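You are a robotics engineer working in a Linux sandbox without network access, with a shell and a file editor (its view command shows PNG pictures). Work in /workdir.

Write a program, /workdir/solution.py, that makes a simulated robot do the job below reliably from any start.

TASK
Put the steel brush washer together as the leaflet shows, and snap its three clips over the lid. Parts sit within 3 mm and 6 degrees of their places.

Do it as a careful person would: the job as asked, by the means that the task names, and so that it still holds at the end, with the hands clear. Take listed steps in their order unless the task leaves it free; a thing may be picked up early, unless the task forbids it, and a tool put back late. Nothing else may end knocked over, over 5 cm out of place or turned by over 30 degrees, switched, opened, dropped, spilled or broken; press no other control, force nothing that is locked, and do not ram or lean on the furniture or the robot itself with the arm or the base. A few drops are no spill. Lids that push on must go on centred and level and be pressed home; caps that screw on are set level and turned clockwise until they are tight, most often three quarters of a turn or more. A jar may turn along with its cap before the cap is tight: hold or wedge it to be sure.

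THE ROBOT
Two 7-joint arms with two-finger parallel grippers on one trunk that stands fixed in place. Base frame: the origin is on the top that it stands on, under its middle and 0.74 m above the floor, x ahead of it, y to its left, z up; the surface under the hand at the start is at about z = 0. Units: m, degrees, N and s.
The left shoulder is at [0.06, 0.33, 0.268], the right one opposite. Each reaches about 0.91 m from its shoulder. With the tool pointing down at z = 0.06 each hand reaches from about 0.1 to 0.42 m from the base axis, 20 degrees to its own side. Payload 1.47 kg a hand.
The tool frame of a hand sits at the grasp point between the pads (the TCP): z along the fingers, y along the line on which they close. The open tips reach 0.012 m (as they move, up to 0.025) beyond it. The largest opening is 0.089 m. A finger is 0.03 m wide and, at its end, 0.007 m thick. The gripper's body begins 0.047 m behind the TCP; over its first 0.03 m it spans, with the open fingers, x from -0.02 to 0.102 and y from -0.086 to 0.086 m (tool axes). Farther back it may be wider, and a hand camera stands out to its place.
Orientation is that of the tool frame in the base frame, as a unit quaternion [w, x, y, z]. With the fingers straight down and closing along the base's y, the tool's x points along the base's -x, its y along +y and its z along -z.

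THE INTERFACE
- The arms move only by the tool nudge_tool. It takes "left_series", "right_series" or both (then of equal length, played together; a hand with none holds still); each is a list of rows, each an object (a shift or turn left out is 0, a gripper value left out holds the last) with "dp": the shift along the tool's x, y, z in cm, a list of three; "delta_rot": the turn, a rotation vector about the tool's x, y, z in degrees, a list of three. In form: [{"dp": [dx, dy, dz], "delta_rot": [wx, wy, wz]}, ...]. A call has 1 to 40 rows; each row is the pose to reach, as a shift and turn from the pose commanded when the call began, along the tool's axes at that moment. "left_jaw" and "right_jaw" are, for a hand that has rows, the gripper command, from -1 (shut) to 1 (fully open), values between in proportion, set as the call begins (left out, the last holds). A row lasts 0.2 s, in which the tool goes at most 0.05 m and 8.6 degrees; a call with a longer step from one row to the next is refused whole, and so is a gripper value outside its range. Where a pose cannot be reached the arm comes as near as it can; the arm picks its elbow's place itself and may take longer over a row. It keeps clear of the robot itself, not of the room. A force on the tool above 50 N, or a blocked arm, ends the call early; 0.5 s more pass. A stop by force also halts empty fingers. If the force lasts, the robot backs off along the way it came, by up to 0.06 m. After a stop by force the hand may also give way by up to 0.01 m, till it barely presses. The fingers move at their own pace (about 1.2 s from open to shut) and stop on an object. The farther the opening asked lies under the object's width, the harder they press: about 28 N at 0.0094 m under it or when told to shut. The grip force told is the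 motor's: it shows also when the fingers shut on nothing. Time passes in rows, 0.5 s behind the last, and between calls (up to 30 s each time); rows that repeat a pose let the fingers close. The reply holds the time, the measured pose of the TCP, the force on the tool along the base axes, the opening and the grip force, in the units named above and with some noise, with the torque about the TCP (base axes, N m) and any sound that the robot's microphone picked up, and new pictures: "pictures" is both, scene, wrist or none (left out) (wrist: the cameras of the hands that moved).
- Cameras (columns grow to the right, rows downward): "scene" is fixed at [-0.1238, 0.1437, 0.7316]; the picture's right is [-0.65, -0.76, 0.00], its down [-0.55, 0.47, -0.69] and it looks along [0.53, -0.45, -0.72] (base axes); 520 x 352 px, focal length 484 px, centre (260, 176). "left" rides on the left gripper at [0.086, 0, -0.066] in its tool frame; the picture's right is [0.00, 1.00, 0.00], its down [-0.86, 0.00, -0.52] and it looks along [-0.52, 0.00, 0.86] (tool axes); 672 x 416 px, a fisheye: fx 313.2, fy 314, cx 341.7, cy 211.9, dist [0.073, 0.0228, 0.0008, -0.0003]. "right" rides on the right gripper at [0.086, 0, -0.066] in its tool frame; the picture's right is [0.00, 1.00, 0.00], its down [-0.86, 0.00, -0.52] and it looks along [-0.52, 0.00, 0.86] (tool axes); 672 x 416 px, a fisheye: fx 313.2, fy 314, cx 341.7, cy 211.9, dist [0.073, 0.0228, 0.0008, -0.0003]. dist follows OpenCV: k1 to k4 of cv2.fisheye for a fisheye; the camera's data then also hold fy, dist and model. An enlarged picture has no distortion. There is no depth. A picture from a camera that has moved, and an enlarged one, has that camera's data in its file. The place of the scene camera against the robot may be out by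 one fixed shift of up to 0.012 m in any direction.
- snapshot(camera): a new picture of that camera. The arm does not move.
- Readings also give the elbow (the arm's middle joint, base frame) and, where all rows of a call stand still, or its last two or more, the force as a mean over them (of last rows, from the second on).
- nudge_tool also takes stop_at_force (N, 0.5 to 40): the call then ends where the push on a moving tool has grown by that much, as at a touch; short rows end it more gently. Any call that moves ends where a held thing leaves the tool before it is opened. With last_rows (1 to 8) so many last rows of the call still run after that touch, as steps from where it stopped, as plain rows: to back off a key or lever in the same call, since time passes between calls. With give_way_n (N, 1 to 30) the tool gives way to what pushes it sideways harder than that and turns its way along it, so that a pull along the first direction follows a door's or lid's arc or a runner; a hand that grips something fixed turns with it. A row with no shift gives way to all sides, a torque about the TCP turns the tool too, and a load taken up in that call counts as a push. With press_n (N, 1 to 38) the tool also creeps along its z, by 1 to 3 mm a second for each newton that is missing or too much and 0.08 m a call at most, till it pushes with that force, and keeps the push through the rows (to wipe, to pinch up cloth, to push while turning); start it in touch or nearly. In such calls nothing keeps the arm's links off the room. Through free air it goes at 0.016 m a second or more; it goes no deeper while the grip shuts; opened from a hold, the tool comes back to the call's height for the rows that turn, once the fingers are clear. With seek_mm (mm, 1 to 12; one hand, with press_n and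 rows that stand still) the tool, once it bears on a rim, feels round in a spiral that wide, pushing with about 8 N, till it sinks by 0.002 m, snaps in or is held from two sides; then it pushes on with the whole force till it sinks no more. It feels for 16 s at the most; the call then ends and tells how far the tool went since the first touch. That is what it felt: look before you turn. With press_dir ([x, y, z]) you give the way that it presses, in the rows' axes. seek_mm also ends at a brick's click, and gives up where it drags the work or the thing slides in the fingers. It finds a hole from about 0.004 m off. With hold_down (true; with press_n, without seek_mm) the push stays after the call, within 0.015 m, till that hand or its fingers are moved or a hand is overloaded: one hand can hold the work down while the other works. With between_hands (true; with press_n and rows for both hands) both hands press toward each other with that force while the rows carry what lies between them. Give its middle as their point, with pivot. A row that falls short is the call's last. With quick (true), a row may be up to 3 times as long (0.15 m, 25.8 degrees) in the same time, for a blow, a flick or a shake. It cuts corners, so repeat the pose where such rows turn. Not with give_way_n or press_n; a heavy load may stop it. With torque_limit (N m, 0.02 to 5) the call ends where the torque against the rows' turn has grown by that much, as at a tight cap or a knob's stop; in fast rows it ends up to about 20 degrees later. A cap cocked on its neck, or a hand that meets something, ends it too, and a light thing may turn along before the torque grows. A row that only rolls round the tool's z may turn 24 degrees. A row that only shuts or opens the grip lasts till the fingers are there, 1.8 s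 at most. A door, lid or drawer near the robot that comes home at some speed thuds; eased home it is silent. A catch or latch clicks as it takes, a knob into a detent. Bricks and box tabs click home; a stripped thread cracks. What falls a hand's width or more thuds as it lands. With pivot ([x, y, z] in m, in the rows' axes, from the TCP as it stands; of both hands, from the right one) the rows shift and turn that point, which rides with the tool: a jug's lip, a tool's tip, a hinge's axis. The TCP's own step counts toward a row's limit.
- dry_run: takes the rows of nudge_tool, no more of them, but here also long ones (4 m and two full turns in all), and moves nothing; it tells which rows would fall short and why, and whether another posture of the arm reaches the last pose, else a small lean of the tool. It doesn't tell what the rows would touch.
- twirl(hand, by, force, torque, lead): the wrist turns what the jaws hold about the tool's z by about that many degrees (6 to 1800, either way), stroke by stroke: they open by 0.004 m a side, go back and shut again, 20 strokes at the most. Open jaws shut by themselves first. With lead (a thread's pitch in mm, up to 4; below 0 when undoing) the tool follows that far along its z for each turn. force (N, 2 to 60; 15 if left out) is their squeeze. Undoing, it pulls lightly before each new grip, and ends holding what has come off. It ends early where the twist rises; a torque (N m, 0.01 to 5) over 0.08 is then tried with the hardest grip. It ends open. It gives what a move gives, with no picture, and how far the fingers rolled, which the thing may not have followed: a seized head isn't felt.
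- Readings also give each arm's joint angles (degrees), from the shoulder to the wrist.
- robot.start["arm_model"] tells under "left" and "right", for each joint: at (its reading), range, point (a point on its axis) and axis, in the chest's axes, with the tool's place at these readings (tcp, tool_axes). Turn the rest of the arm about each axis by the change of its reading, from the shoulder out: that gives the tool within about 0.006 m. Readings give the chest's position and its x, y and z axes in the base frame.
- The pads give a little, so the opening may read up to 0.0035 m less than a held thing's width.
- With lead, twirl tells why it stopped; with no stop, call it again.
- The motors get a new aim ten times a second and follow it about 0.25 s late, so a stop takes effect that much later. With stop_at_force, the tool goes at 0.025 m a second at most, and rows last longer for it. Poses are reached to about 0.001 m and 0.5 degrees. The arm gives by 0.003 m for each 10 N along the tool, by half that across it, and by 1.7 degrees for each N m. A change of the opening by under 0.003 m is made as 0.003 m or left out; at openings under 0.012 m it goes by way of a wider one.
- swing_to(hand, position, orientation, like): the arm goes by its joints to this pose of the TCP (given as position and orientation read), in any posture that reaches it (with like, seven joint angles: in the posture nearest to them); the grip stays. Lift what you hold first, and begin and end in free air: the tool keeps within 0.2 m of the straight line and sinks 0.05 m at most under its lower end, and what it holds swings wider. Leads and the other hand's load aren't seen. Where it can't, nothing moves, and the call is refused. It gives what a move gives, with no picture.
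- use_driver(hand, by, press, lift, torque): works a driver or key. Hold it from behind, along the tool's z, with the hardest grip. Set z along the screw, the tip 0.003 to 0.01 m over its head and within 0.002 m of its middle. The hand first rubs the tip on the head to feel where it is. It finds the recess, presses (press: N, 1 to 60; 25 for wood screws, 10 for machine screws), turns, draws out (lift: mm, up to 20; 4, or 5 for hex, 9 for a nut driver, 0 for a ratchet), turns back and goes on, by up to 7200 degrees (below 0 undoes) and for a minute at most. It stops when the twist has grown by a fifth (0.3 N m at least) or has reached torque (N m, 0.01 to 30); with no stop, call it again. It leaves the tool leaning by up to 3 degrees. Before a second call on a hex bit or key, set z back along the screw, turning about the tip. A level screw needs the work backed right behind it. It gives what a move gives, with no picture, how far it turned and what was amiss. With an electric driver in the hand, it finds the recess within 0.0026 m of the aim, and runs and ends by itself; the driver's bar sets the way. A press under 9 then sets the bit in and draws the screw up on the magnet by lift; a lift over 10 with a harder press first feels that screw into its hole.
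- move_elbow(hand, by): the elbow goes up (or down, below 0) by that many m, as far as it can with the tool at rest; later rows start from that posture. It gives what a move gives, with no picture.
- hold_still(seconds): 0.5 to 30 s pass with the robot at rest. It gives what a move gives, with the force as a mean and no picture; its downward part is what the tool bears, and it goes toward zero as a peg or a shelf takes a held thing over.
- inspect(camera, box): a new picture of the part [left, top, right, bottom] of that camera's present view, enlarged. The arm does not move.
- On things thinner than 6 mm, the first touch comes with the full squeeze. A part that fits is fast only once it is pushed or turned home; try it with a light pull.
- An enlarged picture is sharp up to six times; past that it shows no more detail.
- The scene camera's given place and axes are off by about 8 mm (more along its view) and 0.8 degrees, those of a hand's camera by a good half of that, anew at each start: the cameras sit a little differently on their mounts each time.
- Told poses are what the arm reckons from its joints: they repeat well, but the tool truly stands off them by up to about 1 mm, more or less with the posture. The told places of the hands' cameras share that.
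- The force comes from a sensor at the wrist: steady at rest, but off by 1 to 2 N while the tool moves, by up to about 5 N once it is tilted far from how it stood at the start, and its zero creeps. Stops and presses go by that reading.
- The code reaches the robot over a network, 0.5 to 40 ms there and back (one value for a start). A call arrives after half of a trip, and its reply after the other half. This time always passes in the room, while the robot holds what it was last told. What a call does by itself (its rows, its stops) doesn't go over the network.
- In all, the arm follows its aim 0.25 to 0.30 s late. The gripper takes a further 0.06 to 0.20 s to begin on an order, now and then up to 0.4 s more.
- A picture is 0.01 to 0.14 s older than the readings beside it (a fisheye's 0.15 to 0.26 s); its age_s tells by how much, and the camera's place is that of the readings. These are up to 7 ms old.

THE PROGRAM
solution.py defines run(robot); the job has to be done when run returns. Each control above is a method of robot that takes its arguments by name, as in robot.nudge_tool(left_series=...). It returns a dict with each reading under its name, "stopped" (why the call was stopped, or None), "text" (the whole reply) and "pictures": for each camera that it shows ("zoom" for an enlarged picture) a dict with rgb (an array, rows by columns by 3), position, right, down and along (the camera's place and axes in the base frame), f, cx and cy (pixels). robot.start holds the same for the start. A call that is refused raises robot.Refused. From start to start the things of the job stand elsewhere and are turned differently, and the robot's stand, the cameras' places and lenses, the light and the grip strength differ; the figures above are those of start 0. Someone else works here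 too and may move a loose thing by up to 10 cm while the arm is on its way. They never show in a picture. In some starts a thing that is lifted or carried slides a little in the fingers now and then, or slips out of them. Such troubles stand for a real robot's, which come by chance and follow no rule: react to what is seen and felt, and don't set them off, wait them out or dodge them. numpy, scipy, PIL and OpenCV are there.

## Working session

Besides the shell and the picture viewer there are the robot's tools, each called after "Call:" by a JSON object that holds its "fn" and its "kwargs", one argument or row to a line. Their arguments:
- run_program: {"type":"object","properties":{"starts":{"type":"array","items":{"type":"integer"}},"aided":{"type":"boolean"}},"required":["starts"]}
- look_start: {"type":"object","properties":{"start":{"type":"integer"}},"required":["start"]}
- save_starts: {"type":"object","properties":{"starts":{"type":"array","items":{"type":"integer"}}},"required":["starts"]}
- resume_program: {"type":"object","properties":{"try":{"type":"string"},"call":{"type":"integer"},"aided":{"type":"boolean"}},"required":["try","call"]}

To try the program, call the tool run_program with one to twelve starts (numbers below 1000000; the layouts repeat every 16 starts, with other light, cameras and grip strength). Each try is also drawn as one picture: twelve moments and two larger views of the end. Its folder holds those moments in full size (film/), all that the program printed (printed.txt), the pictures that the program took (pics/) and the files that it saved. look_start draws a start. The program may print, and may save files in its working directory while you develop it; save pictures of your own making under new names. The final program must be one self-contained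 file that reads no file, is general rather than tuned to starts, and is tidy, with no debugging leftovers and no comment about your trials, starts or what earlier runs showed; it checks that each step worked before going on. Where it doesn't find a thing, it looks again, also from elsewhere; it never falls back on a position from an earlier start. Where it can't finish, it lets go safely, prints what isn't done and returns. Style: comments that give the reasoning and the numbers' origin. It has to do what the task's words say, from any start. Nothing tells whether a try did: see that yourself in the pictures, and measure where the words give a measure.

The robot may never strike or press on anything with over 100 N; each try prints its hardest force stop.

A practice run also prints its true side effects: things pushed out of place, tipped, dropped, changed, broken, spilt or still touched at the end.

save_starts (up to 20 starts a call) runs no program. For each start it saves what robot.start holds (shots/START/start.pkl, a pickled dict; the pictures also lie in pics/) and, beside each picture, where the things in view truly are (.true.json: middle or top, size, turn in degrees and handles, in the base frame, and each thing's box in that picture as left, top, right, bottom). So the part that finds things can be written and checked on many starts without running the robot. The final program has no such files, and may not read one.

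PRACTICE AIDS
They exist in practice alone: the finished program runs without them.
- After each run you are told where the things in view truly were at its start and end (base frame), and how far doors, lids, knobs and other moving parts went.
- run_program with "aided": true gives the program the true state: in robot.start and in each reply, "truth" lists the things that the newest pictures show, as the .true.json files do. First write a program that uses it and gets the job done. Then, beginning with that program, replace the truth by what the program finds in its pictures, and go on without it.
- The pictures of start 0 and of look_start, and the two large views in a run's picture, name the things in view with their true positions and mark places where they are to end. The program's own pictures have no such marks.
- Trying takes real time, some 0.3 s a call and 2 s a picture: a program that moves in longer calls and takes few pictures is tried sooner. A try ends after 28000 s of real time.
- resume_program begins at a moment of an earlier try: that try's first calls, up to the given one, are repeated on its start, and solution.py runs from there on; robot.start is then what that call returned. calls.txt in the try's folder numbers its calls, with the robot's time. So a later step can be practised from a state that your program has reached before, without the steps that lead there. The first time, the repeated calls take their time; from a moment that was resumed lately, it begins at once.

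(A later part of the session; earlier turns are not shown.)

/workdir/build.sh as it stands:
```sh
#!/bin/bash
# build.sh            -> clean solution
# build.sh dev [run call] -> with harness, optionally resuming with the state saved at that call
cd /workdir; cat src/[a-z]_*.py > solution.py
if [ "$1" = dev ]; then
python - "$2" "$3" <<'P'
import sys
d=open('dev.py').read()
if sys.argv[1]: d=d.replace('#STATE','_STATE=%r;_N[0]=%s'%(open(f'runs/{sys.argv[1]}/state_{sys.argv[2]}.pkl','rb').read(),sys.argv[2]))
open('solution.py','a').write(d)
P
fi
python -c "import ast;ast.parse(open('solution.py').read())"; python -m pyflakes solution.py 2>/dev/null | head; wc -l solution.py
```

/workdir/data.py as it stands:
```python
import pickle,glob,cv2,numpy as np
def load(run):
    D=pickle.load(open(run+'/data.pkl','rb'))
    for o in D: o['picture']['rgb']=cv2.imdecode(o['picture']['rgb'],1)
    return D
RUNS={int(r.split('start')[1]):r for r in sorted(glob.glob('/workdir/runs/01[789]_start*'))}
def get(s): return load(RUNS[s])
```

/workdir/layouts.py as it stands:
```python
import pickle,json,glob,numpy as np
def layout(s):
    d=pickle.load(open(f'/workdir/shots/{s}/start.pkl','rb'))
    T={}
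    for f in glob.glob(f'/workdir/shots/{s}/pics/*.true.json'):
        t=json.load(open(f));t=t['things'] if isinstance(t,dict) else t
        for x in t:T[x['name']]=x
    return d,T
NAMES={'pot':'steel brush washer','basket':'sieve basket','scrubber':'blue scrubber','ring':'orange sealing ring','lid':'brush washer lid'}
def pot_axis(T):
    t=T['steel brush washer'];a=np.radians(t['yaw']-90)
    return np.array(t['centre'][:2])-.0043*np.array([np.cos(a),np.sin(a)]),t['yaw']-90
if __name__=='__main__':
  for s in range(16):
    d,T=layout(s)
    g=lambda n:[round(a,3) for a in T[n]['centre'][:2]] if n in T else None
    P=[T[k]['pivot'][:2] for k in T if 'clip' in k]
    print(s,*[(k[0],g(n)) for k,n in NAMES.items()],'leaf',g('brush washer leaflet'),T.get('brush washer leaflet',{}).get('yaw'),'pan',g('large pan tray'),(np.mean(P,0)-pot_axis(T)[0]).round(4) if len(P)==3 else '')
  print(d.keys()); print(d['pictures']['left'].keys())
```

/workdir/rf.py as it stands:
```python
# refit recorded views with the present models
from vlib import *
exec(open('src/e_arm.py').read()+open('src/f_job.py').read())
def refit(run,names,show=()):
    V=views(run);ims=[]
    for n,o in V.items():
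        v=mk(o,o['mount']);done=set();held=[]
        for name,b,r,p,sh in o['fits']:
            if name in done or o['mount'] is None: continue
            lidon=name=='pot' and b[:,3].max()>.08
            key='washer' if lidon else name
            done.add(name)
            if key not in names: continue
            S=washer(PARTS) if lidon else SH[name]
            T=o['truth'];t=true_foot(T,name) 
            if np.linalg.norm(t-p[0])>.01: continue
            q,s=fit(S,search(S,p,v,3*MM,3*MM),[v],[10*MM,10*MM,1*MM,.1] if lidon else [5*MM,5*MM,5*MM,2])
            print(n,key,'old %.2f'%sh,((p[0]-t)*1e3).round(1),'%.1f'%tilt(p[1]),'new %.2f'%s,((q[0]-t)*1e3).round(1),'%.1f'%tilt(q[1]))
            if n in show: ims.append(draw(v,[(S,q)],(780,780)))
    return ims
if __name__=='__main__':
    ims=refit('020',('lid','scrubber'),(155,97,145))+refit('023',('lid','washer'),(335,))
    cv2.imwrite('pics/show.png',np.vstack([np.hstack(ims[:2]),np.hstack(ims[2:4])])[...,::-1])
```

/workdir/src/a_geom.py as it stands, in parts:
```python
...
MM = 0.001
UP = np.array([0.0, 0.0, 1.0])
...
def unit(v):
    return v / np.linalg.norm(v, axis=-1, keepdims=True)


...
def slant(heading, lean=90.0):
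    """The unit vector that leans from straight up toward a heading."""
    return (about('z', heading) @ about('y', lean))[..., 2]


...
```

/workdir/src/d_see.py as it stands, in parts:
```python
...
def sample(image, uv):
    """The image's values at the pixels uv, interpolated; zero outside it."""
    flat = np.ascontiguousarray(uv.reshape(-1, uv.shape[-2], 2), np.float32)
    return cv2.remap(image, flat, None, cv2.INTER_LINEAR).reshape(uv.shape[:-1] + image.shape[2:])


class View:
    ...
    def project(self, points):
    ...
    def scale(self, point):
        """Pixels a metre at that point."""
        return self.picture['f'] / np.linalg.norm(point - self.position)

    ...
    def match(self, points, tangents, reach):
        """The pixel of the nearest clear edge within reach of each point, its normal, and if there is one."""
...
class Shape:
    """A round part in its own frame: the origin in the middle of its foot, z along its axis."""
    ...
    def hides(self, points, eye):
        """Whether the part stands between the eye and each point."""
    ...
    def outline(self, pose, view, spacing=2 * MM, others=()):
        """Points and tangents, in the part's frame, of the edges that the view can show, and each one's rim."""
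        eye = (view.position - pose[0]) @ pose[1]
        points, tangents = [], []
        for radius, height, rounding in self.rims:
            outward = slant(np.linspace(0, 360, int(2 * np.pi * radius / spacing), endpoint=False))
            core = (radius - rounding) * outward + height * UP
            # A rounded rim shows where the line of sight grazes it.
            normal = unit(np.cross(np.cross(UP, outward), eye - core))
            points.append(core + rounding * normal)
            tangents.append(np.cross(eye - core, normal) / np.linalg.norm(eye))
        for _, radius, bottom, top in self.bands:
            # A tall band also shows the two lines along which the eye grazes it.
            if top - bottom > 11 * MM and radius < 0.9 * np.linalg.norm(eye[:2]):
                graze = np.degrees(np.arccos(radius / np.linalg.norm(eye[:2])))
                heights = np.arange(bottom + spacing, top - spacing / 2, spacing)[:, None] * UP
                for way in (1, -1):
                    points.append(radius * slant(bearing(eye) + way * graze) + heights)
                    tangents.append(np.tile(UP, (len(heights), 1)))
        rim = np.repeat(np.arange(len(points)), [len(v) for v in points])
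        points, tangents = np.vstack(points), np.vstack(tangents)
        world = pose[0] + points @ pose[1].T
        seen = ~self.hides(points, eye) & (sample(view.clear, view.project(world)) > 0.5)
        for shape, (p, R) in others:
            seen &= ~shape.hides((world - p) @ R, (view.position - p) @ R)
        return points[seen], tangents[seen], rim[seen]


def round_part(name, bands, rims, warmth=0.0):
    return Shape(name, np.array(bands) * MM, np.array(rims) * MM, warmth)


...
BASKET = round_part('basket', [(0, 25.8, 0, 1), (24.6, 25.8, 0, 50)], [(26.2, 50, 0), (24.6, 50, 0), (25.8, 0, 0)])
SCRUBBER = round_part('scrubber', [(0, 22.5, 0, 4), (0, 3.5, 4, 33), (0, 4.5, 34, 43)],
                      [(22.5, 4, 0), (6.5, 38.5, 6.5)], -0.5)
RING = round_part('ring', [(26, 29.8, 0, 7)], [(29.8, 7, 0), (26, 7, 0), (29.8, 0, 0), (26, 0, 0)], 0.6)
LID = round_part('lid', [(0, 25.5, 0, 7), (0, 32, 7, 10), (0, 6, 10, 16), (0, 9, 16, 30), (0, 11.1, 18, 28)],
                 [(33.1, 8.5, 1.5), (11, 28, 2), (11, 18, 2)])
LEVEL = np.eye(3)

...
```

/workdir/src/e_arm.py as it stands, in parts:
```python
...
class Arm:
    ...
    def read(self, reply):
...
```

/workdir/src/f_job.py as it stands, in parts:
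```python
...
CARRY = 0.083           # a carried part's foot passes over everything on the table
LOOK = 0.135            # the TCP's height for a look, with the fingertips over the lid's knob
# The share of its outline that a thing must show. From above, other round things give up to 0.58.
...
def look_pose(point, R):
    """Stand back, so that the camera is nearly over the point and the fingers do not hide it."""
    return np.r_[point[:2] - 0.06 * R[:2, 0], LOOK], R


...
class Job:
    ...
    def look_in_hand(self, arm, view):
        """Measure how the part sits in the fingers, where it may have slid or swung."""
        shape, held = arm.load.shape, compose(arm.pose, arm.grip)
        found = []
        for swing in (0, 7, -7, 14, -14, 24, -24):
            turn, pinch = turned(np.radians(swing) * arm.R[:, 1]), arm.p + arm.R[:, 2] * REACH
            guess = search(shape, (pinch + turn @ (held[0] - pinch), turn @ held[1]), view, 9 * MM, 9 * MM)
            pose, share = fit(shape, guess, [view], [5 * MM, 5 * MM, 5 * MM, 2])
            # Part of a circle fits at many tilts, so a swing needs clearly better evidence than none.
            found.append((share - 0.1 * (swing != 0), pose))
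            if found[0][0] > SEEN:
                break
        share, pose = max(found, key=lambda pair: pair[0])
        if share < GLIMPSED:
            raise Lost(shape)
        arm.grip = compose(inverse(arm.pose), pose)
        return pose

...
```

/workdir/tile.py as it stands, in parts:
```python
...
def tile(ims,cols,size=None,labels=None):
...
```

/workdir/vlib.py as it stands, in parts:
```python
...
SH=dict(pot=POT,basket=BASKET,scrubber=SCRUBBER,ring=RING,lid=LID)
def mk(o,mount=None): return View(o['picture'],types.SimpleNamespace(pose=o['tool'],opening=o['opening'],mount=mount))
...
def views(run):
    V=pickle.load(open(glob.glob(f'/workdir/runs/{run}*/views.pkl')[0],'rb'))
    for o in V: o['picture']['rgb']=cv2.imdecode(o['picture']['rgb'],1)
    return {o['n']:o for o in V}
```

View /workdir/pics/show.png

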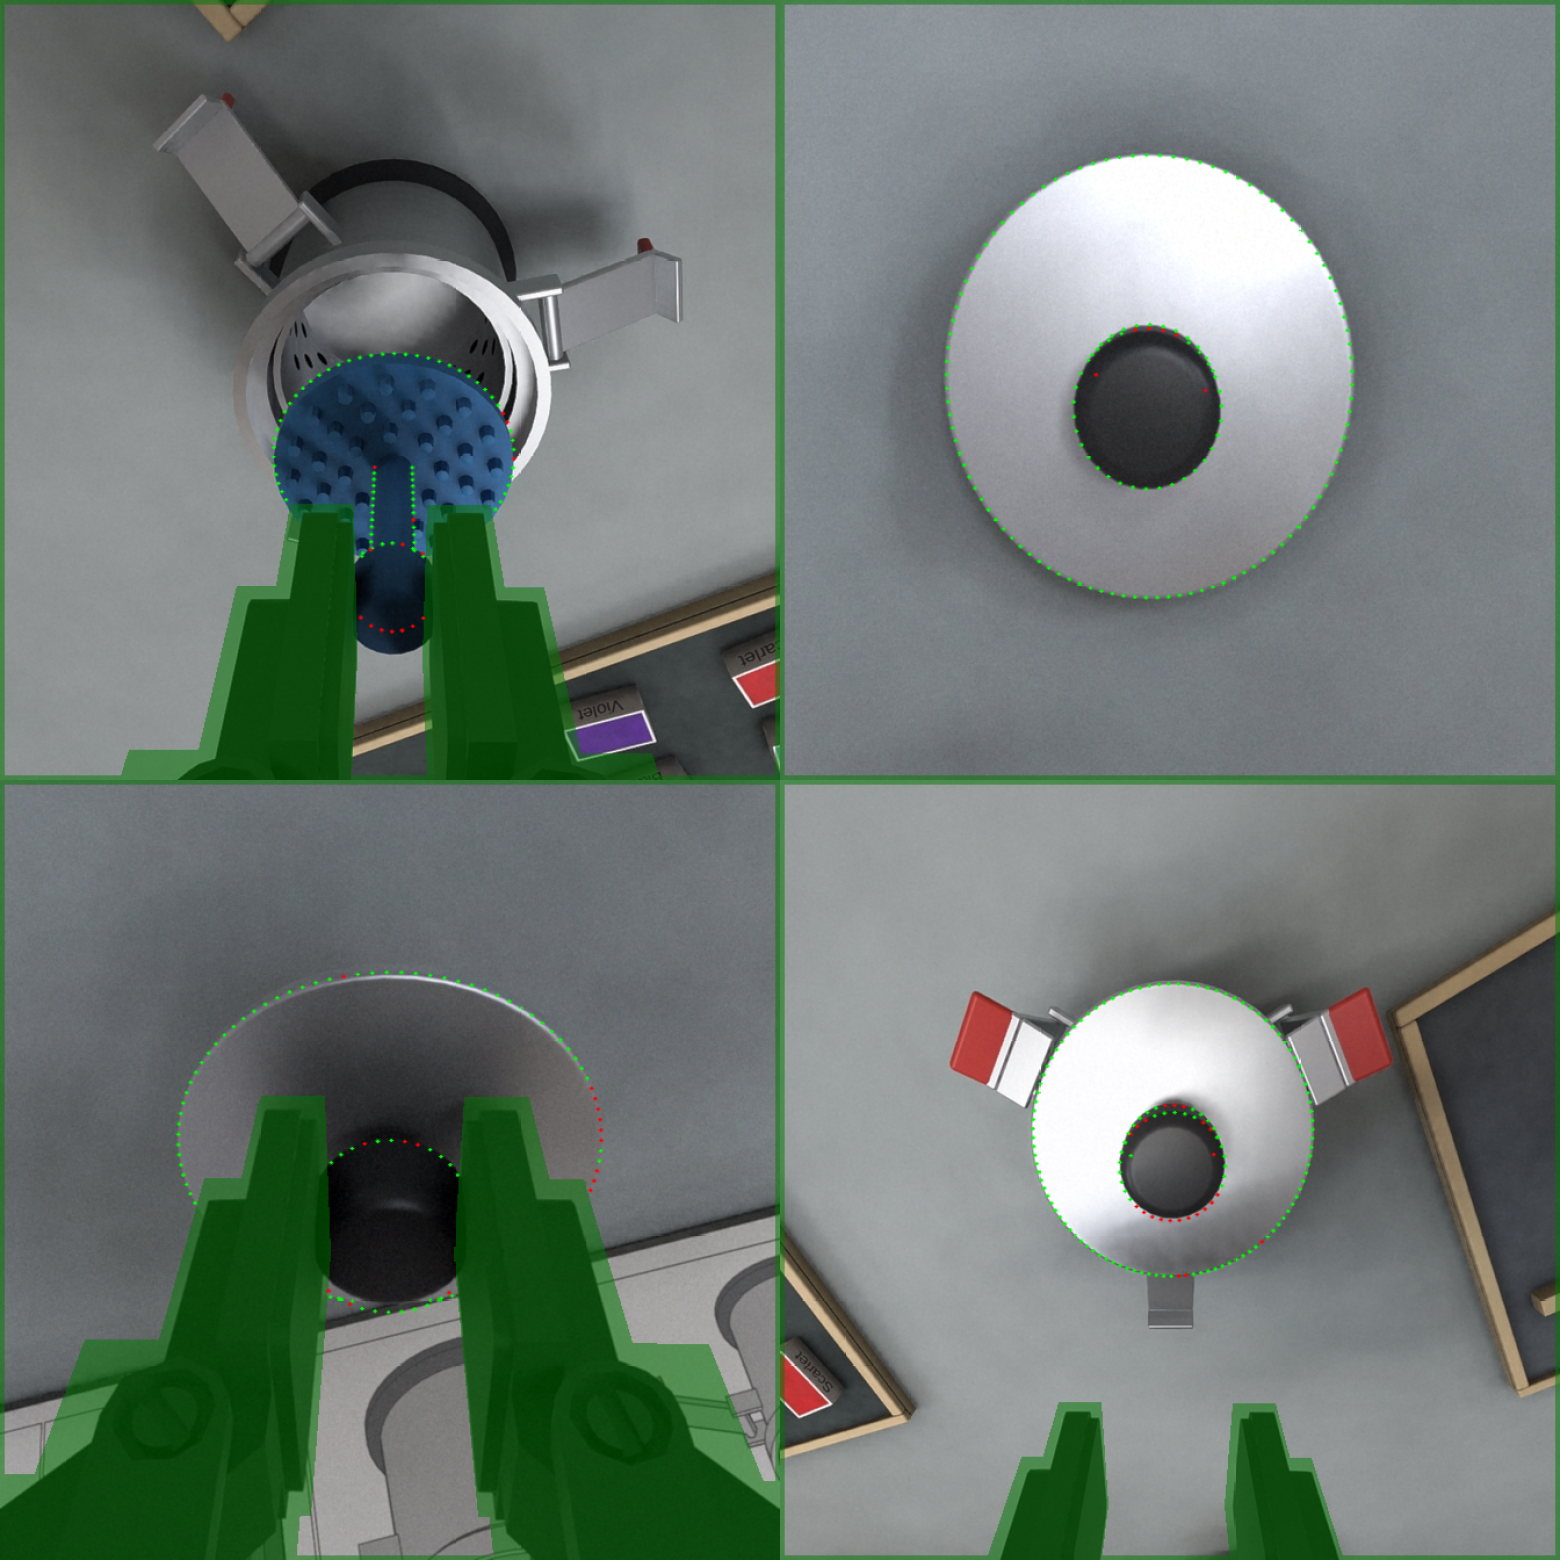

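```bash
cd /workdir && export OMP_NUM_THREADS=1 OPENBLAS_NUM_THREADS=1 && python - <<'E'
p='src/d_see.py';s=open(p).read()
old=s[s.index("            core = (radius - rounding)"):s.index("        for _, radius, bottom, top in self.bands:\n            # A tall")]
new='''            core = (radius - abs(rounding)) * outward + height * UP
            # A rounded rim shows where the line of sight grazes it; an upper one only on the far side.
            normal = unit(np.cross(np.cross(UP, outward), eye - core))
            grazed = normal[:, 2] * rounding >= 0
            points.append((core + abs(rounding) * normal)[grazed])
            tangents.append(np.cross(UP, outward)[grazed])
'''
s=s.replace(old,new);open(p,'w').write(s)
E
cat > sf.py <<'E'
from vlib import *
exec(open('src/e_arm.py').read()+open('src/f_job.py').read())
name=sys.argv[1]
obs=[]
for run,ns in dict(lid=(('020',(145,147,155,167,171,173,181)),('023',(148,150,158,171,174,179,221,225,276,335,351))),scrubber=(('020',(85,87,95,97,110)),))[name]:
    V=views(run)
    for n in ns:
        o=V[n];v=mk(o,o['mount']);f=[x for x in o['fits'] if x[0]==name] or o['fits']
        p=f[0][3][0]+(0 if f[0][0]==name else .06*UP)
        obs.append([v,p,n,p[2]])
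for o in obs:
    z=o[3]
    if abs(z)<.003:o[3]=0
    elif abs(z-.06)<.003:o[3]=.06
    elif abs(z-.01)<.003:o[3]=.01
    else:o[3]=None
def shape(x):
    if name=='lid':
        R,z,r,Rk,rt,zb,rb=x
        return round_part('lid',[(0,25.5,0,7),(0,R-r,z-.5,z+.5),(0,6,10,16),(0,Rk-3,18,28)],[(R,z,r),(R,z,-r),(Rk,30-rt,rt),(Rk,zb+rb,-rb)])
    R,z,Rk,rt,zb,rb,Rs=x
    return round_part('s',[(0,R,0,z),(0,Rs,4,32),(0,4.5,34,43)],[(R,z,0),(R,0,0),(Rk,45-rt,rt),(Rk,zb+rb,-rb)],-.5)
x0=np.array([33.1,8.5,1.,11,3,15.5,2] if name=='lid' else [22.5,4,6.5,2,32,2,3.5]);x=x0.copy()
def pts(x,v,p,ref=None):
    S=shape(x);eye=v.position-p;out=[]
    for k,(radius,height,rounding) in enumerate(S.rims):
        outward=slant(np.linspace(0,360,90 if k<2 else 40,endpoint=False));core=(radius-abs(rounding))*outward+height*UP
        nn=unit(np.cross(np.cross(UP,outward),eye-core));out.append((core+abs(rounding)*nn,np.cross(UP,outward),nn[:,2]*rounding>=0,np.full(len(nn),k)))
    return S,eye,[np.concatenate(c) for c in zip(*out)]
P=np.array([o[1] for o in obs])
for reach in(1.5,1.2,.9,.7):
    M=[]
    for (v,_,n,z),p in zip(obs,P):
        S,eye,(a,t,g,k)=pts(x,v,p);g&=~S.hides(a,eye)&(sample(v.clear,v.project(p+a))>.5)
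        px,nr,f=v.match(p+a,t,reach*MM);M.append((g&f,px,nr,k,g))
    def res(y,raw=False):
        r=[]
        for (v,p0,n,z),p,(g,px,nr,k,_) in zip(obs,y[7:].reshape(-1,3)*MM,M):
            a=pts(y[:7],v,p)[2][0];e=np.sum((v.project(p+a)-px)*nr,1)[g]/v.scale(p)/MM
            r.append(e if raw else np.r_[np.sign(e)*np.sqrt(np.log1p((e/.15)**2))/3,0 if z is None else (p[2]-z)/(.6*MM)])
        return r if raw else np.r_[np.concatenate(r),(y[:7]-x0)/2]
    y=least_squares(res,np.r_[x,P.ravel()/MM]).x;x=y[:7];P=y[7:].reshape(-1,3)*MM;print(x.round(2))
for o,p,e,(g,px,nr,k,vis) in zip(obs,P,res(y,True),M): print(o[2],(p*1e3).round(1),[('%d/%d'%((abs(e[k[g]==j])<.4).sum(),(vis&(k==j)).sum()),round(np.median(e[k[g]==j]),2) if (k[g]==j).any() else None) for j in range(4)])
E
python sf.py lid 2>&1 | sed 's/np.float64//g'; python sf.py scrubber | sed 's/np.float64//g'
```

```text
[32.85  9.35  0.   10.99  4.06 16.69  1.3 ]
[32.85  9.33 -0.   10.99  4.08 16.7   1.32]
[32.86  9.28 -0.   10.99  4.1  16.72  1.32]
[32.86  9.27 -0.   11.    4.11 16.72  1.32]
145 [ 3.940e+02 -1.839e+02  2.000e-01] [('0/0', None), ('90/90', (-0.04)), ('23/23', (0.05)), ('15/15', (-0.01))]
147 [ 394.2 -183.5    0.8] [('34/34', (-0.14)), ('17/17', (-0.12)), ('21/21', (0.0)), ('18/19', (0.05))]
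155 [ 394.8 -184.3   82.4] [('32/33', (0.0)), ('10/19', (0.03)), ('10/13', (-0.03)), ('7/14', (0.01))]
167 [ 3.986e+02 -1.730e+02  1.000e-01] [('0/0', None), ('82/90', (-0.0)), ('23/23', (-0.06)), ('12/15', (0.04))]
171 [ 3.984e+02 -1.730e+02  2.000e-01] [('0/0', None), ('83/90', (-0.01)), ('23/23', (-0.08)), ('12/15', (0.04))]
173 [ 398.2 -172.6    0.5] [('34/34', (-0.04)), ('19/19', (-0.09)), ('21/21', (0.0)), ('18/19', (0.03))]
181 [ 398.  -172.6   83.4] [('34/34', (-0.04)), ('18/20', (-0.07)), ('12/13', (0.02)), ('12/13', (0.02))]
148 [ 3.941e+02 -1.837e+02  1.000e-01] [('0/0', None), ('90/90', (-0.03)), ('24/24', (0.05)), ('15/15', (-0.01))]
150 [ 394.2 -183.9    0.9] [('34/34', (-0.14)), ('17/17', (-0.14)), ('21/21', (-0.0)), ('19/19', (0.05))]
158 [ 393.9 -184.    84.5] [('32/33', (-0.08)), ('13/19', (0.0)), ('12/13', (0.05)), ('8/13', (0.07))]
171 [292.  -59.7  60.1] [('0/0', None), ('80/90', (0.01)), ('24/24', (-0.0)), ('15/15', (-0.07))]
174 [292.1 -60.   60.2] [('0/0', None), ('76/90', (-0.02)), ('23/23', (0.06)), ('15/15', (0.01))]
179 [292.  -59.6  59.8] [('0/0', None), ('81/90', (0.02)), ('24/24', (0.01)), ('14/15', (-0.1))]
221 [292.5 -59.2  59.5] [('0/0', None), ('78/90', (0.02)), ('23/23', (-0.01)), ('16/16', (-0.02))]
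225 [291.8 -59.   59.3] [('0/0', None), ('84/90', (0.05)), ('23/23', (-0.03)), ('14/16', (-0.14))]
276 [292.  -59.4  59.1] [('0/0', None), ('79/90', (0.07)), ('24/24', (-0.07)), ('15/16', (-0.14))]
335 [291.4 -59.3  59.9] [('0/0', None), ('82/90', (0.01)), ('23/23', (0.04)), ('11/15', (-0.16))]
351 [290.7 -58.7  59.6] [('0/0', None), ('84/90', (0.02)), ('23/23', (0.03)), ('11/15', (-0.18))]
[22.53  4.    6.5   2.93 31.99  1.81  3.5 ]
[22.53  3.99  6.5   2.94 31.97  1.82  3.5 ]
[22.53  3.98  6.51  2.93 31.95  1.89  3.5 ]
[22.53  3.98  6.52  2.94 31.91  1.99  3.5 ]
85 [ 3.015e+02 -3.855e+02 -1.000e-01] [('90/90', (0.0)), ('32/32', (0.02)), ('14/22', (0.04)), ('14/18', (0.02))]
87 [ 3.019e+02 -3.850e+02 -1.000e-01] [('79/83', (0.01)), ('31/41', (-0.01)), ('21/21', (0.0)), ('12/19', (-0.02))]
95 [ 301.8 -385.2   82.4] [('53/63', (-0.02)), ('41/41', (0.01)), ('12/12', (0.02)), ('11/14', (0.02))]
97 [293.4 -56.9  82.3] [('50/63', (-0.02)), ('38/42', (0.01)), ('12/12', (0.05)), ('11/14', (0.03))]
110 [293.5 -58.4  10.1] [('89/90', (0.01)), ('33/33', (-0.02)), ('18/22', (-0.11)), ('11/18', (0.02))]
```

```bash
cd /workdir && export OMP_NUM_THREADS=1 OPENBLAS_NUM_THREADS=1 && python - <<'E'
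p='src/d_see.py';s=open(p).read()
old=s[s.index("SCRUBBER = round_part"):s.index("RING = round_part")]
s=s.replace(old,'''SCRUBBER = round_part('scrubber', [(0, 22.5, 0, 4), (0, 3.5, 4, 33), (0, 6.3, 34, 42), (0, 3.6, 42, 45)],
                      [(22.5, 4, 0), (6.5, 42.1, 2.9), (6.5, 33.9, -2)], -0.5)
''')
old=s[s.index("LID = round_part"):s.index("LEVEL = np.eye(3)")]
s=s.replace(old,'''LID = round_part('lid', [(0, 25.5, 0, 7), (0, 32.9, 7, 9.3), (0, 6, 9.3, 17), (0, 10.8, 18, 26), (0, 7, 26, 30)],
                 [(32.9, 9.3, 0), (11, 25.9, 4.1), (11, 18, -1.3)])
''')
s=s.replace("""            # A rounded rim shows where the line of sight grazes it; an upper one only on the far side.
""","""            # A rounded rim shows where the line of sight grazes it: on the far side, or on the near
            # side if it is a lower edge, whose rounding is given below zero.
""")
open(p,'w').write(s)
p='src/f_job.py';s=open(p).read()
s=s.replace("LOOK = 0.135            # the TCP's height for a look, with the fingertips over the lid's knob","LOOK = 0.15             # the TCP's height for a look, which takes in the pot with its open clips")
s=s.replace("point[:2] - 0.06 * R[:2, 0]","point[:2] - 0.045 * R[:2, 0]")
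s=s.replace("""            found.append((share - 0.1 * (swing != 0), pose))""","""            found.append((share - 0.15 * (swing != 0), pose))""")
open(p,'w').write(s)
E
python rf.py | awk '{print}' | cut -c1-100 | head -60; cat t_plan.py
```

```text
85 scrubber old 0.89 [ 0.4  0.5 -0.4] 0.1 new 0.86 [ 0.4  0.5 -0.4] 0.2
87 scrubber old 0.77 [ 0.4  0.6 -0.3] 0.5 new 0.93 [ 0.9  1.  -0.5] 0.1
95 scrubber old 0.74 [ 1.   0.8 -0.1] 1.2 new 0.87 [0.6 0.8 0.3] 0.4
97 scrubber old 0.75 [ 0.5  1.3 -0.2] 1.1 new 0.86 [0.3 1.1 0.1] 0.4
110 scrubber old 0.82 [-0.5  1.5 -0.2] 0.2 new 0.83 [-0.5  1.5 -0.2] 0.2
145 lid old 0.90 [-0.8 -1.  -0.3] 0.5 new 1.00 [-0.9 -1.  -0. ] 0.2
147 lid old 0.76 [-0.6 -0.8  0.5] 1.2 new 1.00 [-1.  -0.5  1. ] 0.1
155 lid old 0.56 [ 0.8 -0.9 -0.3] 0.7 new 0.87 [-0.7  0.1  1. ] 0.3
167 lid old 0.88 [ 0.6  0.9 -0.4] 0.3 new 0.91 [ 0.5  0.9 -0.1] 0.7
171 lid old 0.85 [ 0.5  1.  -0.2] 0.4 new 0.92 [0.4 0.9 0. ] 0.7
173 lid old 0.74 [ 1.   1.5 -0.1] 1.4 new 0.99 [0.2 1.4 0.6] 0.3
181 lid old 0.58 [ 1.4  0.7 -0.5] 0.7 new 0.91 [-0.   0.5  0.4] 0.6
183 lid old 0.52 [0.1 1.7 0.5] 5.7 new 0.77 [ 0.7  2.4 -0.3] 3.5
148 lid old 0.86 [-0.7 -0.8 -0.4] 0.5 new 1.00 [-0.9 -0.7 -0.1] 0.2
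150 lid old 0.79 [-0.5 -1.   0.7] 1.0 new 1.00 [-1.  -0.8  1.2] 0.2
158 lid old 0.46 [ 0.2 -0.8 -0.3] 0.7 new 0.78 [-1.1  0.   0.5] 0.3
160 lid old 0.57 [-0.6 -0.1  0.3] 1.5 new 0.78 [-1.2 -0.   0.9] 0.6
171 lid old 0.90 [-0.7  0.3  0.1] 1.3 new 0.95 [-0.9  0.3  0.2] 0.6
174 washer old 0.77 [-1.1 -0.3 -0.3] 0.0 new 0.92 [-1.2 -0.3 -0. ] 0.0
179 washer old 0.71 [-1.4  0.2 -0.4] 0.0 new 0.94 [-1.4  0.2 -0.4] 0.0
190 washer old 0.72 [-1.4 -0.2 -0.5] 0.0 new 0.91 [-1.4 -0.3 -0.5] 0.0
194 washer old 0.64 [-1.4 -0.  -0.4] 0.0 new 0.91 [-1.3 -0.1 -0.3] 0.0
206 washer old 0.74 [-1.2 -0.1 -0.4] 0.0 new 0.93 [-1.2 -0.2 -0.3] 0.0
210 washer old 0.60 [-1.   0.1 -0.6] 0.0 new 0.88 [-1.  -0.  -0.5] 0.0
221 washer old 0.75 [ 0.2  1.2 -0.9] 0.0 new 0.89 [ 0.2  1.2 -0.8] 0.0
225 washer old 0.61 [-0.6  1.5 -1.1] 0.0 new 0.90 [-0.6  1.4 -1. ] 0.0
234 washer old 0.73 [ 0.   1.1 -0.6] 0.0 new 0.90 [ 0.1  1.3 -1. ] 0.0
238 washer old 0.64 [-0.4  1.3 -1.3] 0.0 new 0.90 [-0.4  1.1 -1.2] 0.0
250 washer old 0.61 [-0.7  1.3 -1.4] 0.0 new 0.90 [-0.7  1.2 -1.3] 0.0
259 washer old 0.77 [-0.2  1.  -0.5] 0.0 new 0.91 [-0.1  1.2 -1.1] 0.0
263 washer old 0.61 [-0.5  1.6 -1.3] 0.0 new 0.87 [-0.5  1.4 -1.1] 0.0
272 washer old 0.76 [-0.3  1.2 -0.5] 0.0 new 0.88 [-0.2  1.3 -0.9] 0.0
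276 washer old 0.66 [-0.7  1.5 -1.4] 0.0 new 0.91 [-0.7  1.4 -1.3] 0.0
284 washer old 0.63 [-1.1  1.2 -1.5] 0.0 new 0.87 [-1.1  1.  -1.3] 0.0
288 washer old 0.74 [-0.3  0.8 -0.5] 0.0 new 0.88 [-0.3  1.  -1.1] 0.0
300 washer old 0.72 [-0.3  1.1 -0.5] 0.0 new 0.79 [-0.1  1.3 -0.9] 0.0
303 washer old 0.70 [-0.2  1.1 -0.7] 0.0 new 0.83 [-0.1  1.1 -0.7] 0.0
315 washer old 0.69 [ 0.2  0.7 -0.2] 0.0 new 0.83 [ 0.3  0.9 -0.8] 0.0
318 washer old 0.67 [ 0.2  0.8 -0.5] 0.0 new 0.87 [ 0.2  1.  -1. ] 0.0
330 washer old 0.66 [-0.   0.9 -0.7] 0.0 new 0.83 [ 0.   0.9 -0.7] 0.0
335 washer old 0.57 [-0.8  0.4 -0.5] 0.0 new 0.81 [-0.7  0.3 -0.3] 0.0
346 washer old 0.71 [-0.   0.7 -0.7] 0.0 new 0.89 [ 0.1  0.9 -0.9] 0.0
351 washer old 0.53 [-1.5  1.  -0.6] 0.0 new 0.81 [-1.4  1.  -0.6] 0.0
361 washer old 0.73 [-0.   0.9 -0.5] 0.0 new 0.90 [ 0.   1.  -0.8] 0.0
366 washer old 0.45 [-0.8  0.4 -0.3] 0.0 new 0.82 [-0.7  0.4 -0.4] 0.0
376 washer old 0.70 [-0.1  0.6 -0.5] 0.0 new 0.88 [-0.   0.7 -0.7] 0.0
381 washer old 0.59 [-0.8  0.3 -0.5] 0.0 new 0.80 [-0.7  0.3 -0.3] 0.0
391 washer old 0.70 [ 0.1  0.8 -0.7] 0.0 new 0.83 [ 0.2  0.8 -0.8] 0.0
396 washer old 0.48 [-0.7  0.6 -0.4] 0.0 new 0.84 [-0.5  0.6 -0.3] 0.0
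406 washer old 0.66 [-0.1  0.8 -0.7] 0.0 new 0.83 [-0.   0.9 -0.8] 0.0
411 washer old 0.59 [-0.6  0.5 -0.6] 0.0 new 0.82 [-0.5  0.4 -0.5] 0.0
422 washer old 0.76 [ 0.1  0.9 -1. ] 0.0 new 0.90 [ 0.   0.8 -0.9] 0.0
427 washer old 0.58 [-0.7  0.6 -0.4] 0.0 new 0.81 [-0.6  0.5 -0.1] 0.0
437 washer old 0.72 [-0.2  0.8 -0.6] 0.0 new 0.90 [-0.2  0.9 -0.7] 0.0
442 washer old 0.50 [-0.7  0.5 -0.4] 0.0 new 0.78 [-0.6  0.5 -0.4] 0.0
452 washer old 0.75 [ 0.1  1.  -0.7] 0.0 new 0.90 [ 0.1  1.  -0.8] 0.0
457 washer old 0.50 [-0.8  0.4 -0.4] 0.0 new 0.83 [-0.6  0.4 -0.4] 0.0
467 washer old 0.77 [-0.  1. -1.] 0.0 new 0.91 [-0.1  1.  -1. ] 0.0
472 washer old 0.48 [-0.7  0.5 -0.3] 0.0 new 0.82 [-0.6  0.5 -0.3] 0.0
482 washer old 0.75 [-0.4  1.1 -0.5] 0.0 new 0.91 [-0.5  1.1 -0.5] 0.0
import sys,time
exec(''.join(open(f'src/{n}.py').read() for n in ('a_geom','b_kin','c_plan')))
from layouts import *
def true_room(T):
    wall=T['large pan tray']['centre'][1]-.697
    L=T.get('brush washer leaflet')
    if L is None: return Room(wall,np.array([.50,0]))
    a=np.radians(L['yaw']+90);c=np.array(L['centre'][:2])-.0965*np.array([np.cos(a),np.sin(a)]);k=-np.tan(a)
    return Room(wall,np.array([c[0]-k*c[1],k]))
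PARKP={'left':(np.array([.25,.38,.35]),attitude(180)),'right':(np.array([.33,-.37,.5]),attitude(180))}
LEANS=(0,-12,12)
def part_routes(c,gz,pot,pz,leans=(0,)):
    out=[]
    for side in SIDES:
      rs=[];B=SHOULDER[side][:2]
      a0,a1=[np.degrees(np.arctan2(*(v-B)[::-1])) for v in (c,pot)];r0,r1=[np.linalg.norm(v-B) for v in (c,pot)]
      for h in range(0,360,20):
       for lean in leans:
        for dh in (0,-60,60):
          hs=[h+(a1-a0+dh)*s for s in (0,.3,.65,1)];R=[attitude(x,lean) for x in hs]
          g=np.r_[c,gz];t=np.r_[pot,pz];z=gz+.085
          via=[(np.r_[B,z]+slant(a0+(a1-a0)*s)*max(.22,r0+(r1-r0)*s),Rr) for s,Rr in zip((.3,.65),R[1:3])]
          rs.append(Route([(g+UP*.1,R[0]),(g,R[0]),(g+UP*.085,R[0]),*via,(np.r_[pot,z],R[3]),(t,R[3])],abs(lean)/20+abs(dh)/200,(h,lean,dh)))
      out.append(rs)
    return out
def clip_pose(pot,az,spin,th,lam):
    piv=np.r_[pot,.042]+.039*slant(az)
    return piv+.0285*slant(az,th)+.006*slant(az,lam+90)+.018*slant(az,lam),attitude(az,lam,spin)
def clip_routes(pot,az):
    rs=[]
    for spin in (0,180):
        for mid in (0,-8,8,16):
            P=[]
            for th in (115,80,45):
                P+=[clip_pose(pot,az,spin,th-s,mid+18-s) for s in (0,18,36)]
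            R=P[0][1]
            rs.append(Route([(P[0][0]+UP*.09,R)]+P+[(P[-1][0]+UP*.05,P[-1][1])],abs(mid)/20,(spin,mid)))
    return rs
def paddle_routes(pot,az,r,h):
    rs=[]
    for spin in (90,-90):
        for lean in (15,8,25):
            for sw in (0,-15,15):
                R=attitude(az,lean,spin,sw);p=np.r_[pot,h]+r*slant(az)+.007*slant(az,90+lean)-R[:,2]*.0243
                rs.append(Route([(p+.01*slant(az)+UP*.06,R),(p+.01*slant(az),R),(p-.006*slant(az),R)],abs(lean-15)/30+abs(sw)/30,(spin,lean,sw)))
    return rs
if __name__=='__main__':
  rng=np.random.default_rng(0)
  for s in map(int,sys.argv[1:]):
    t0=time.time();d,T=layout(s);room=true_room(T);pot,az0=pot_axis(T)
    q={k:np.array(d[k+'_joint angles']) for k in SIDES}
    park={'right':np.array([90,-5,-90,60,0,100,0.]),'left':np.array([-10,-20,0,100,0,100,-170.])}
    oth={k:ball_centres(o,park[o][None])[0] for k,o in zip(SIDES,SIDES[::-1])}
    print('==',s,'wall %.2f'%room.wall,room.card.round(2),park['right'].round())
    room.things=[(*pot,.036,.069)]
    for n,gz,pz in (('basket',.06,.065),('scrubber',.062,.073),('ring',.04,.086),('lid',.037,.097)):
        c=np.array(T[NAMES[n]]['centre'][:2]);o=[]
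        if np.linalg.norm(c-SHOULDER['right'][:2])>.26: continue
        for side,rs in zip(SIDES,part_routes(c,gz,pot,pz,LEANS if np.linalg.norm(c-SHOULDER['right'][:2])<.21 else (0,))):
            P=plans(room,side,rs,park[side],oth[side])
            o.append('%s %.2f gap %.0f %s %s'%(side[0],P[0].cost,P[0].gap*1e3,P[0].route.choice,P[0].joints[1].round().astype(int)) if P else side[0]+' none')
        print('  ',n,c,' | '.join(o))
    room.things+=[(*pot,.011,.09)]
    for k in range(3 if s in(1,3,8,12,13) else 0):
        az=az0+120*k;o=[]
        for side in SIDES:
            P=plans(room,side,clip_routes(pot,az),park[side],oth[side])
            o.append('%s %.2f gap %.0f %s'%(side[0],P[0].cost,P[0].gap*1e3,P[0].route.choice) if P else side[0]+' none')
        best=(9,None)
        for a,b in (SIDES,SIDES[::-1]):
            A=plans(room,a,paddle_routes(pot,az,.051,.0685),park[a])[:150];B=plans(room,b,paddle_routes(pot,az+180,.033,.0625),park[b])[:150]
            if not A or not B: continue
            for pa in A[:60]:
                ca=ball_centres(a,pa.joints[-1:])[0]
                g=room.clearance(b,np.array([p.joints[-1] for p in B]),ca)
                c=pa.cost+np.array([p.cost for p in B])+3*np.maximum(1-g/AMPLE,0)**2;j=c.argmin()
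                if c[j]<best[0]: best=(c[j],a,pa.route.choice,B[j].route.choice,'gaps %.0f %.0f %.0f'%(pa.gap*1e3,B[j].gap*1e3,g[j]*1e3))
        print('   clip %4.0f'%(az%360),' | '.join(o),' || %.2f'%best[0],*best[1:])
    print('   t %.0f'%(time.time()-t0),flush=True)
```

```bash
cd /workdir && export OMP_NUM_THREADS=1 OPENBLAS_NUM_THREADS=1 && cat > sf2.py <<'E'
from vlib import *
exec(open('src/e_arm.py').read()+open('src/f_job.py').read())
import copy
name=sys.argv[1];runs=sys.argv[2:]
obs=[]
for run in runs:
    for n,o in views(run).items():
        if o['mount'] is None and name!='pot': continue
        best={}
        for nm,b,r,p,sh in o['fits']:
            if sh>best.get(nm,(0,))[0]: best[nm]=(sh,b,p)
        if name not in best or best[name][0]<.6 or best[name][1][:,3].max()>.08 or o['mount'] is None: continue
        others=[(Shape('x',b,None,0),p) for k,(sh,b,p) in best.items() if k!=name]
        p=best[name][2][0];z=[z for z in(0,.0055,.014,.06) if abs(p[2]-z)<.002]
        obs.append([mk(o,o['mount']),p,n,z[0] if z else None,others,Shape('x',best[name][1],None,0)])
S0=SH[name];extra=dict(pot=[(33.2,57,0),(34,4,0),(30.5,60,0)],basket=[(24.6,1,0),(26.2,48,0)],ring=[])[name]
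x0=np.vstack([S0.rims/MM]+([np.array(extra)] if extra else []))[:,:2].ravel();x=x0.copy();K=len(x)
O=slant(np.arange(0,360,4.));Tn=np.cross(UP,O)
def pts(x): return np.vstack([r*O+z*UP for r,z in x.reshape(-1,2)*MM])
k=np.repeat(np.arange(K//2),90);t=np.tile(Tn,(K//2,1))
P=np.array([o[1] for o in obs])
for reach in(1.,.8,.6):
    M=[];a=pts(x)
    for (v,_,n,z,others,S),p in zip(obs,P):
        B=Shape('x',S.bands+np.array([1,-1,1,-1])*.3*MM*(S.bands[:,1]-S.bands[:,0]>.002)[:,None],None,0)
        g=~B.hides(a,v.position-p)&(sample(v.clear,v.project(p+a))>.5)
        for sh,(q,R) in others: g&=~sh.hides((p+a-q)@R,(v.position-q)@R)
        px,nr,f=v.match(p+a,t,reach*MM);M.append((g&f,px,nr,g))
    def res(y,raw=False):
        r=[];a=pts(y[:K])
        for (v,p0,n,z,*_),p,(g,px,nr,_) in zip(obs,y[K:].reshape(-1,3)*MM,M):
            e=np.sum((v.project(p+a)-px)*nr,1)[g]/v.scale(p)/MM
            r.append(e if raw else np.r_[np.sign(e)*np.sqrt(np.log1p((e/.15)**2))/3,0 if z is None else (p[2]-z)/(.6*MM)])
        return r if raw else np.r_[np.concatenate(r),(y[:K]-x0)/1]
    y=least_squares(res,np.r_[x,P.ravel()/MM]).x;x=y[:K];P=y[K:].reshape(-1,3)*MM;print(x.reshape(-1,2).round(2).tolist())
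for o,p,e,(g,px,nr,vis) in zip(obs,P,res(y,True),M): print(o[2],(p*1e3).round(1),' '.join('%d/%d'%((abs(e[k[g]==j])<.4).sum(),(vis&(k==j)).sum()) for j in range(K//2)))
E
for n in pot basket ring; do python sf2.py $n 020; done; ls runs/023_start2/state*; ./build.sh dev 023_start2 330
```

```text
[[33.13, 66.1], [30.39, 66.04], [26.88, 60.05], [26.86, 5.85], [34.02, 0.5], [33.3, 59.51], [34.15, 1.67], [30.59, 59.59]]
[[33.13, 66.11], [30.39, 66.03], [26.88, 60.04], [26.85, 5.82], [34.03, 0.55], [33.4, 59.85], [34.17, 1.5], [30.62, 59.53]]
[[33.13, 66.1], [30.39, 66.02], [26.89, 60.01], [26.85, 5.83], [34.04, 0.56], [33.43, 59.92], [34.17, 1.49], [30.62, 59.51]]
67 [292.2 -58.   -0.3] 50/56 32/53 44/47 8/15 39/47 32/42 39/49 4/20
80 [ 2.93e+02 -5.86e+01  2.00e-01] 89/90 89/90 83/90 4/11 0/0 22/29 0/0 58/90
97 [ 2.927e+02 -5.890e+01 -2.000e-01] 55/65 46/60 41/56 0/0 39/47 29/42 38/47 7/27
110 [ 2.93e+02 -5.86e+01  2.00e-01] 85/90 90/90 90/90 17/22 0/0 20/28 0/0 67/90
129 [ 2.919e+02 -6.000e+01  2.000e-01] 42/65 40/62 30/62 0/0 34/45 18/40 37/48 10/30
140 [291.6 -60.1   0.3] 82/90 77/77 0/0 3/3 0/0 13/25 0/0 25/36
[[26.27, 49.3], [24.68, 49.32], [26.43, -0.2], [24.94, 1.4], [26.28, 49.08]]
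[[26.27, 49.31], [24.7, 49.24], [26.56, 0.09], [24.6, 1.0], [26.28, 49.29]]
[[26.32, 49.04], [24.75, 48.98], [26.68, -0.14], [24.88, 1.95], [26.33, 49.03]]
50 [ 4.099e+02 -3.269e+02 -1.000e-01] 90/90 90/90 10/26 52/70 90/90
55 [ 4.099e+02 -3.271e+02 -3.000e-01] 90/90 90/90 10/23 53/72 90/90
57 [ 4.103e+02 -3.264e+02 -3.000e-01] 48/62 30/30 30/45 0/30 47/62
65 [ 411.4 -327.    81.7] 9/21 13/18 26/45 0/19 9/19
67 [291.8 -57.2  82.4] 11/18 13/18 37/44 0/19 11/17
80 [292.7 -59.1   6.1] 81/90 90/90 4/9 44/53 81/90
[[29.88, 6.95], [26.11, 7.0], [30.07, 0.26], [26.18, -0.04]]
[[29.88, 6.93], [26.12, 6.98], [30.11, 0.35], [26.19, -0.06]]
[[29.88, 6.93], [26.12, 6.98], [30.11, 0.34], [26.18, -0.06]]
117 [ 180.8 -202.1   14.1] 90/90 90/90 27/39 75/90
119 [ 181.2 -202.    14.2] 59/62 61/61 38/42 31/33
127 [ 180.9 -202.6   83. ] 28/49 38/39 39/39 19/20
129 [291.7 -58.6  81.6] 33/52 39/41 41/41 18/20
140 [292.1 -60.4  59.9] 88/90 90/90 0/0 44/51
runs/023_start2/state_143.pkl
runs/023_start2/state_174.pkl
runs/023_start2/state_190.pkl
runs/023_start2/state_206.pkl
runs/023_start2/state_221.pkl
runs/023_start2/state_234.pkl
runs/023_start2/state_259.pkl
runs/023_start2/state_272.pkl
runs/023_start2/state_284.pkl
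runs/023_start2/state_300.pkl
runs/023_start2/state_315.pkl
runs/023_start2/state_330.pkl
runs/023_start2/state_346.pkl
runs/023_start2/state_361.pkl
runs/023_start2/state_376.pkl
runs/023_start2/state_391.pkl
runs/023_start2/state_406.pkl
runs/023_start2/state_422.pkl
runs/023_start2/state_437.pkl
runs/023_start2/state_452.pkl
runs/023_start2/state_467.pkl
runs/023_start2/state_482.pkl
1570 solution.py
```

Call:
{"fn": "resume_program", "kwargs": {
  "try": "023_start2",
  "call": 330,
  "aided": true
}}

```text
start 2: the program ran to its end; ended at 775 s after 182 calls; force stops 0; side effects: none; picture: runs/024_start2/film.png
truly, at the start (base frame, m): steel brush washer middle [0.295, -0.057, 0.033], turned 134.0 degrees; sieve basket middle [0.409, -0.327, 0.025], turned 80.0 degrees; blue scrubber middle [0.301, -0.386, 0.023], turned -131.0 degrees; orange sealing ring middle [0.182, -0.202, 0.018], turned -79.0 degrees; brush washer lid middle [0.395, -0.183, 0.015], turned -161.0 degrees; first toggle clip middle [0.332, -0.021, 0.033], turned to 115.0 degrees (shut 0.0, open 115.0); third toggle clip middle [0.305, -0.112, 0.033], turned to 115.0 degrees (shut 0.0, open 115.0); second toggle clip middle [0.24, -0.043, 0.033], turned to 115.0 degrees (shut 0.0, open 115.0); draining tray middle [0.229, -0.233, 0.007], turned -79.0 degrees; brush washer leaflet middle [0.626, -0.266, 0.133], turned -89.0 degrees; violet watercolour pan middle [0.307, 0.127, 0.012], turned -96.0 degrees; three well mixing dish middle [0.377, 0.197, 0.014], turned -90.0 degrees; black watercolour pan middle [0.307, 0.176, 0.012], turned -87.0 degrees; scarlet watercolour pan middle [0.243, 0.127, 0.012], turned -85.0 degrees; large pan tray middle [0.315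, 0.197, 0.005], turned -90.0 degrees; sky watercolour pan middle [0.243, 0.173, 0.012], turned -96.0 degrees
truly, at the end (base frame, m): steel brush washer middle [0.293, -0.059, 0.033], turned 133.0 degrees; brush washer lid middle [0.29, -0.061, 0.075], turned -162.0 degrees; colour chart middle [0.634, 0.46, 0.133], turned -90.0 degrees
truly, parts that move: first toggle clip turns from 0 (shut) to 115 (open) degrees: 115 at the start, -0 to 115 on the way, 0 at the end; third toggle clip turns from 0 (shut) to 115 (open) degrees: 115 at the start, -0 to 115 on the way, 0 at the end; second toggle clip turns from 0 (shut) to 115 (open) degrees: 115 at the start, -0 to 115 on the way, 0 at the end
20.6   87.9] [ 1.6 -5.5  0.4] [281.9 -16.4  83.9] [-1.7  4.4  2.5]
[463]   both [ 307.2 -120.2   88.1] [ 2.  -8.8  0.3] [281.9 -16.9  83.8] [-3.3  8.9  4.8]
[464]   both [ 307.  -119.9   88.3] [  3.  -13.    0.9] [282.  -17.2  83.8] [-3.8 12.1  6.7]
[465]   both [ 306.8 -118.1   88.8] [  1.8 -14.1   4. ] [282.2 -17.9  83.8] [-5.5 15.9  9.1]
[466]    heard: click
[466]   both [ 306.5 -117.4   89.2] [  3.7 -15.5   3.2] [282.3 -18.2  83.8] [-5.9 19.3 10.6]
[467]   both [ 307.5 -122.7   88. ] [ 0.3 -0.3  0.1] [281.6 -15.5  83.9] [ 0.3 -1.2 -0.3]
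[468]   both [ 309.8 -134.8   87.8] [0.4 0.  0.3] [279.1  -3.5  83.9] [ 0.2 -1.4 -0.4]
[472]  plan right cost 0.07 gap 59 [] [ 142   47 -102  135   50   69  150]
[475]   fit look pot r 0.77 [293.6 -60.6  -0.5] tilt 0.0 err [ 1.8  1.2 -0.5] tt 0
[475]   clips h 42.5 [-1.  8. -1.] exp [1. 6. 0.] true [0.0, 7.2, 0.0]
[475] snap_clip 1
[475]  plan right cost 0.08 gap 57 [-90  15   0] [124  35 -96 132  47  74 108]
[478]  plan left cost 0.61 gap 76 [90 25  0] [ 16 -24  60 153  -2  26 -30]
[485]   fit look pot l 0.73 [292.1 -61.9   0.8] tilt 0.1 err [ 0.3 -0.   0.8] tt 0
[487]   fit look pot r 0.95 [292.4 -59.5  -0.9] tilt 0.0 err [ 0.6  2.3 -0.9] tt 0
[494]   both [336.7 -73.4  84.3] [ 1.1 -0.3  0.9] [229.8 -42.8  87.7] [ 0.1 -1.1  0.3]
[495]   both [335.4 -73.2  84.5] [ 2.4 -0.9  0.6] [231.  -43.2  86.9] [-2.1 -0.2 -0.2]
[496]   both [334.9 -73.2  84.6] [ 5.9 -1.8 -1.2] [231.3 -43.5  87. ] [-6.   1.9  2.2]
[497]   both [334.5 -72.7  84.7] [ 9.4 -3.4 -2.5] [231.3 -43.9  87.2] [-9.8  4.   5.1]
[498]   both [334.6 -73.2  84.7] [12.5 -4.6 -1.7] [231.9 -44.8  87.4] [-13.8   6.7   7.4]
[499]   both [334.4 -73.9  85.2] [15.9 -6.1 -2.9] [232.  -45.1  87.4] [-16.    4.5   3.9]
[500]   both [334.2 -73.8  85.2] [19.  -7.7 -4.1] [232.2 -45.7  87.5] [-21.7  10.2  11.4]
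[501]   both [333.7 -73.6  85.9] [22.6 -8.8 -5.4] [232.5 -46.5  87.5] [-25.7  10.9  12.6]
[502]    heard: click
[502]   both [333.2 -73.8  86.5] [25.1 -8.9 -4. ] [234.5 -47.6  87.9] [-26.1   9.9  12.3]
[503]   both [334.5 -72.6  84. ] [ 0.2 -0.1  0.3] [231.5 -43.3  87.9] [ 0.  -1.2  0.1]
[504]   both [348.3 -76.9  84. ] [ 0.2 -0.2  0.1] [218.  -39.2  87.8] [ 0.  -1.4  0.5]
[508]  plan right cost 0.05 gap 55 [] [ 147   48 -103  135   50   69  114]
[511]   fit look pot r 0.65 [289.2 -59.3  -1.7] tilt 0.0 err [-0.6  2.6 -1.7] tt 0
[511]   clips h 43.0 [ 0. -1.  1.] exp [-1.  0. -1.] true [0.0, 0.0, 0.0]
Done: the washer is together and its three clips are shut.
[512] cpu 32
```

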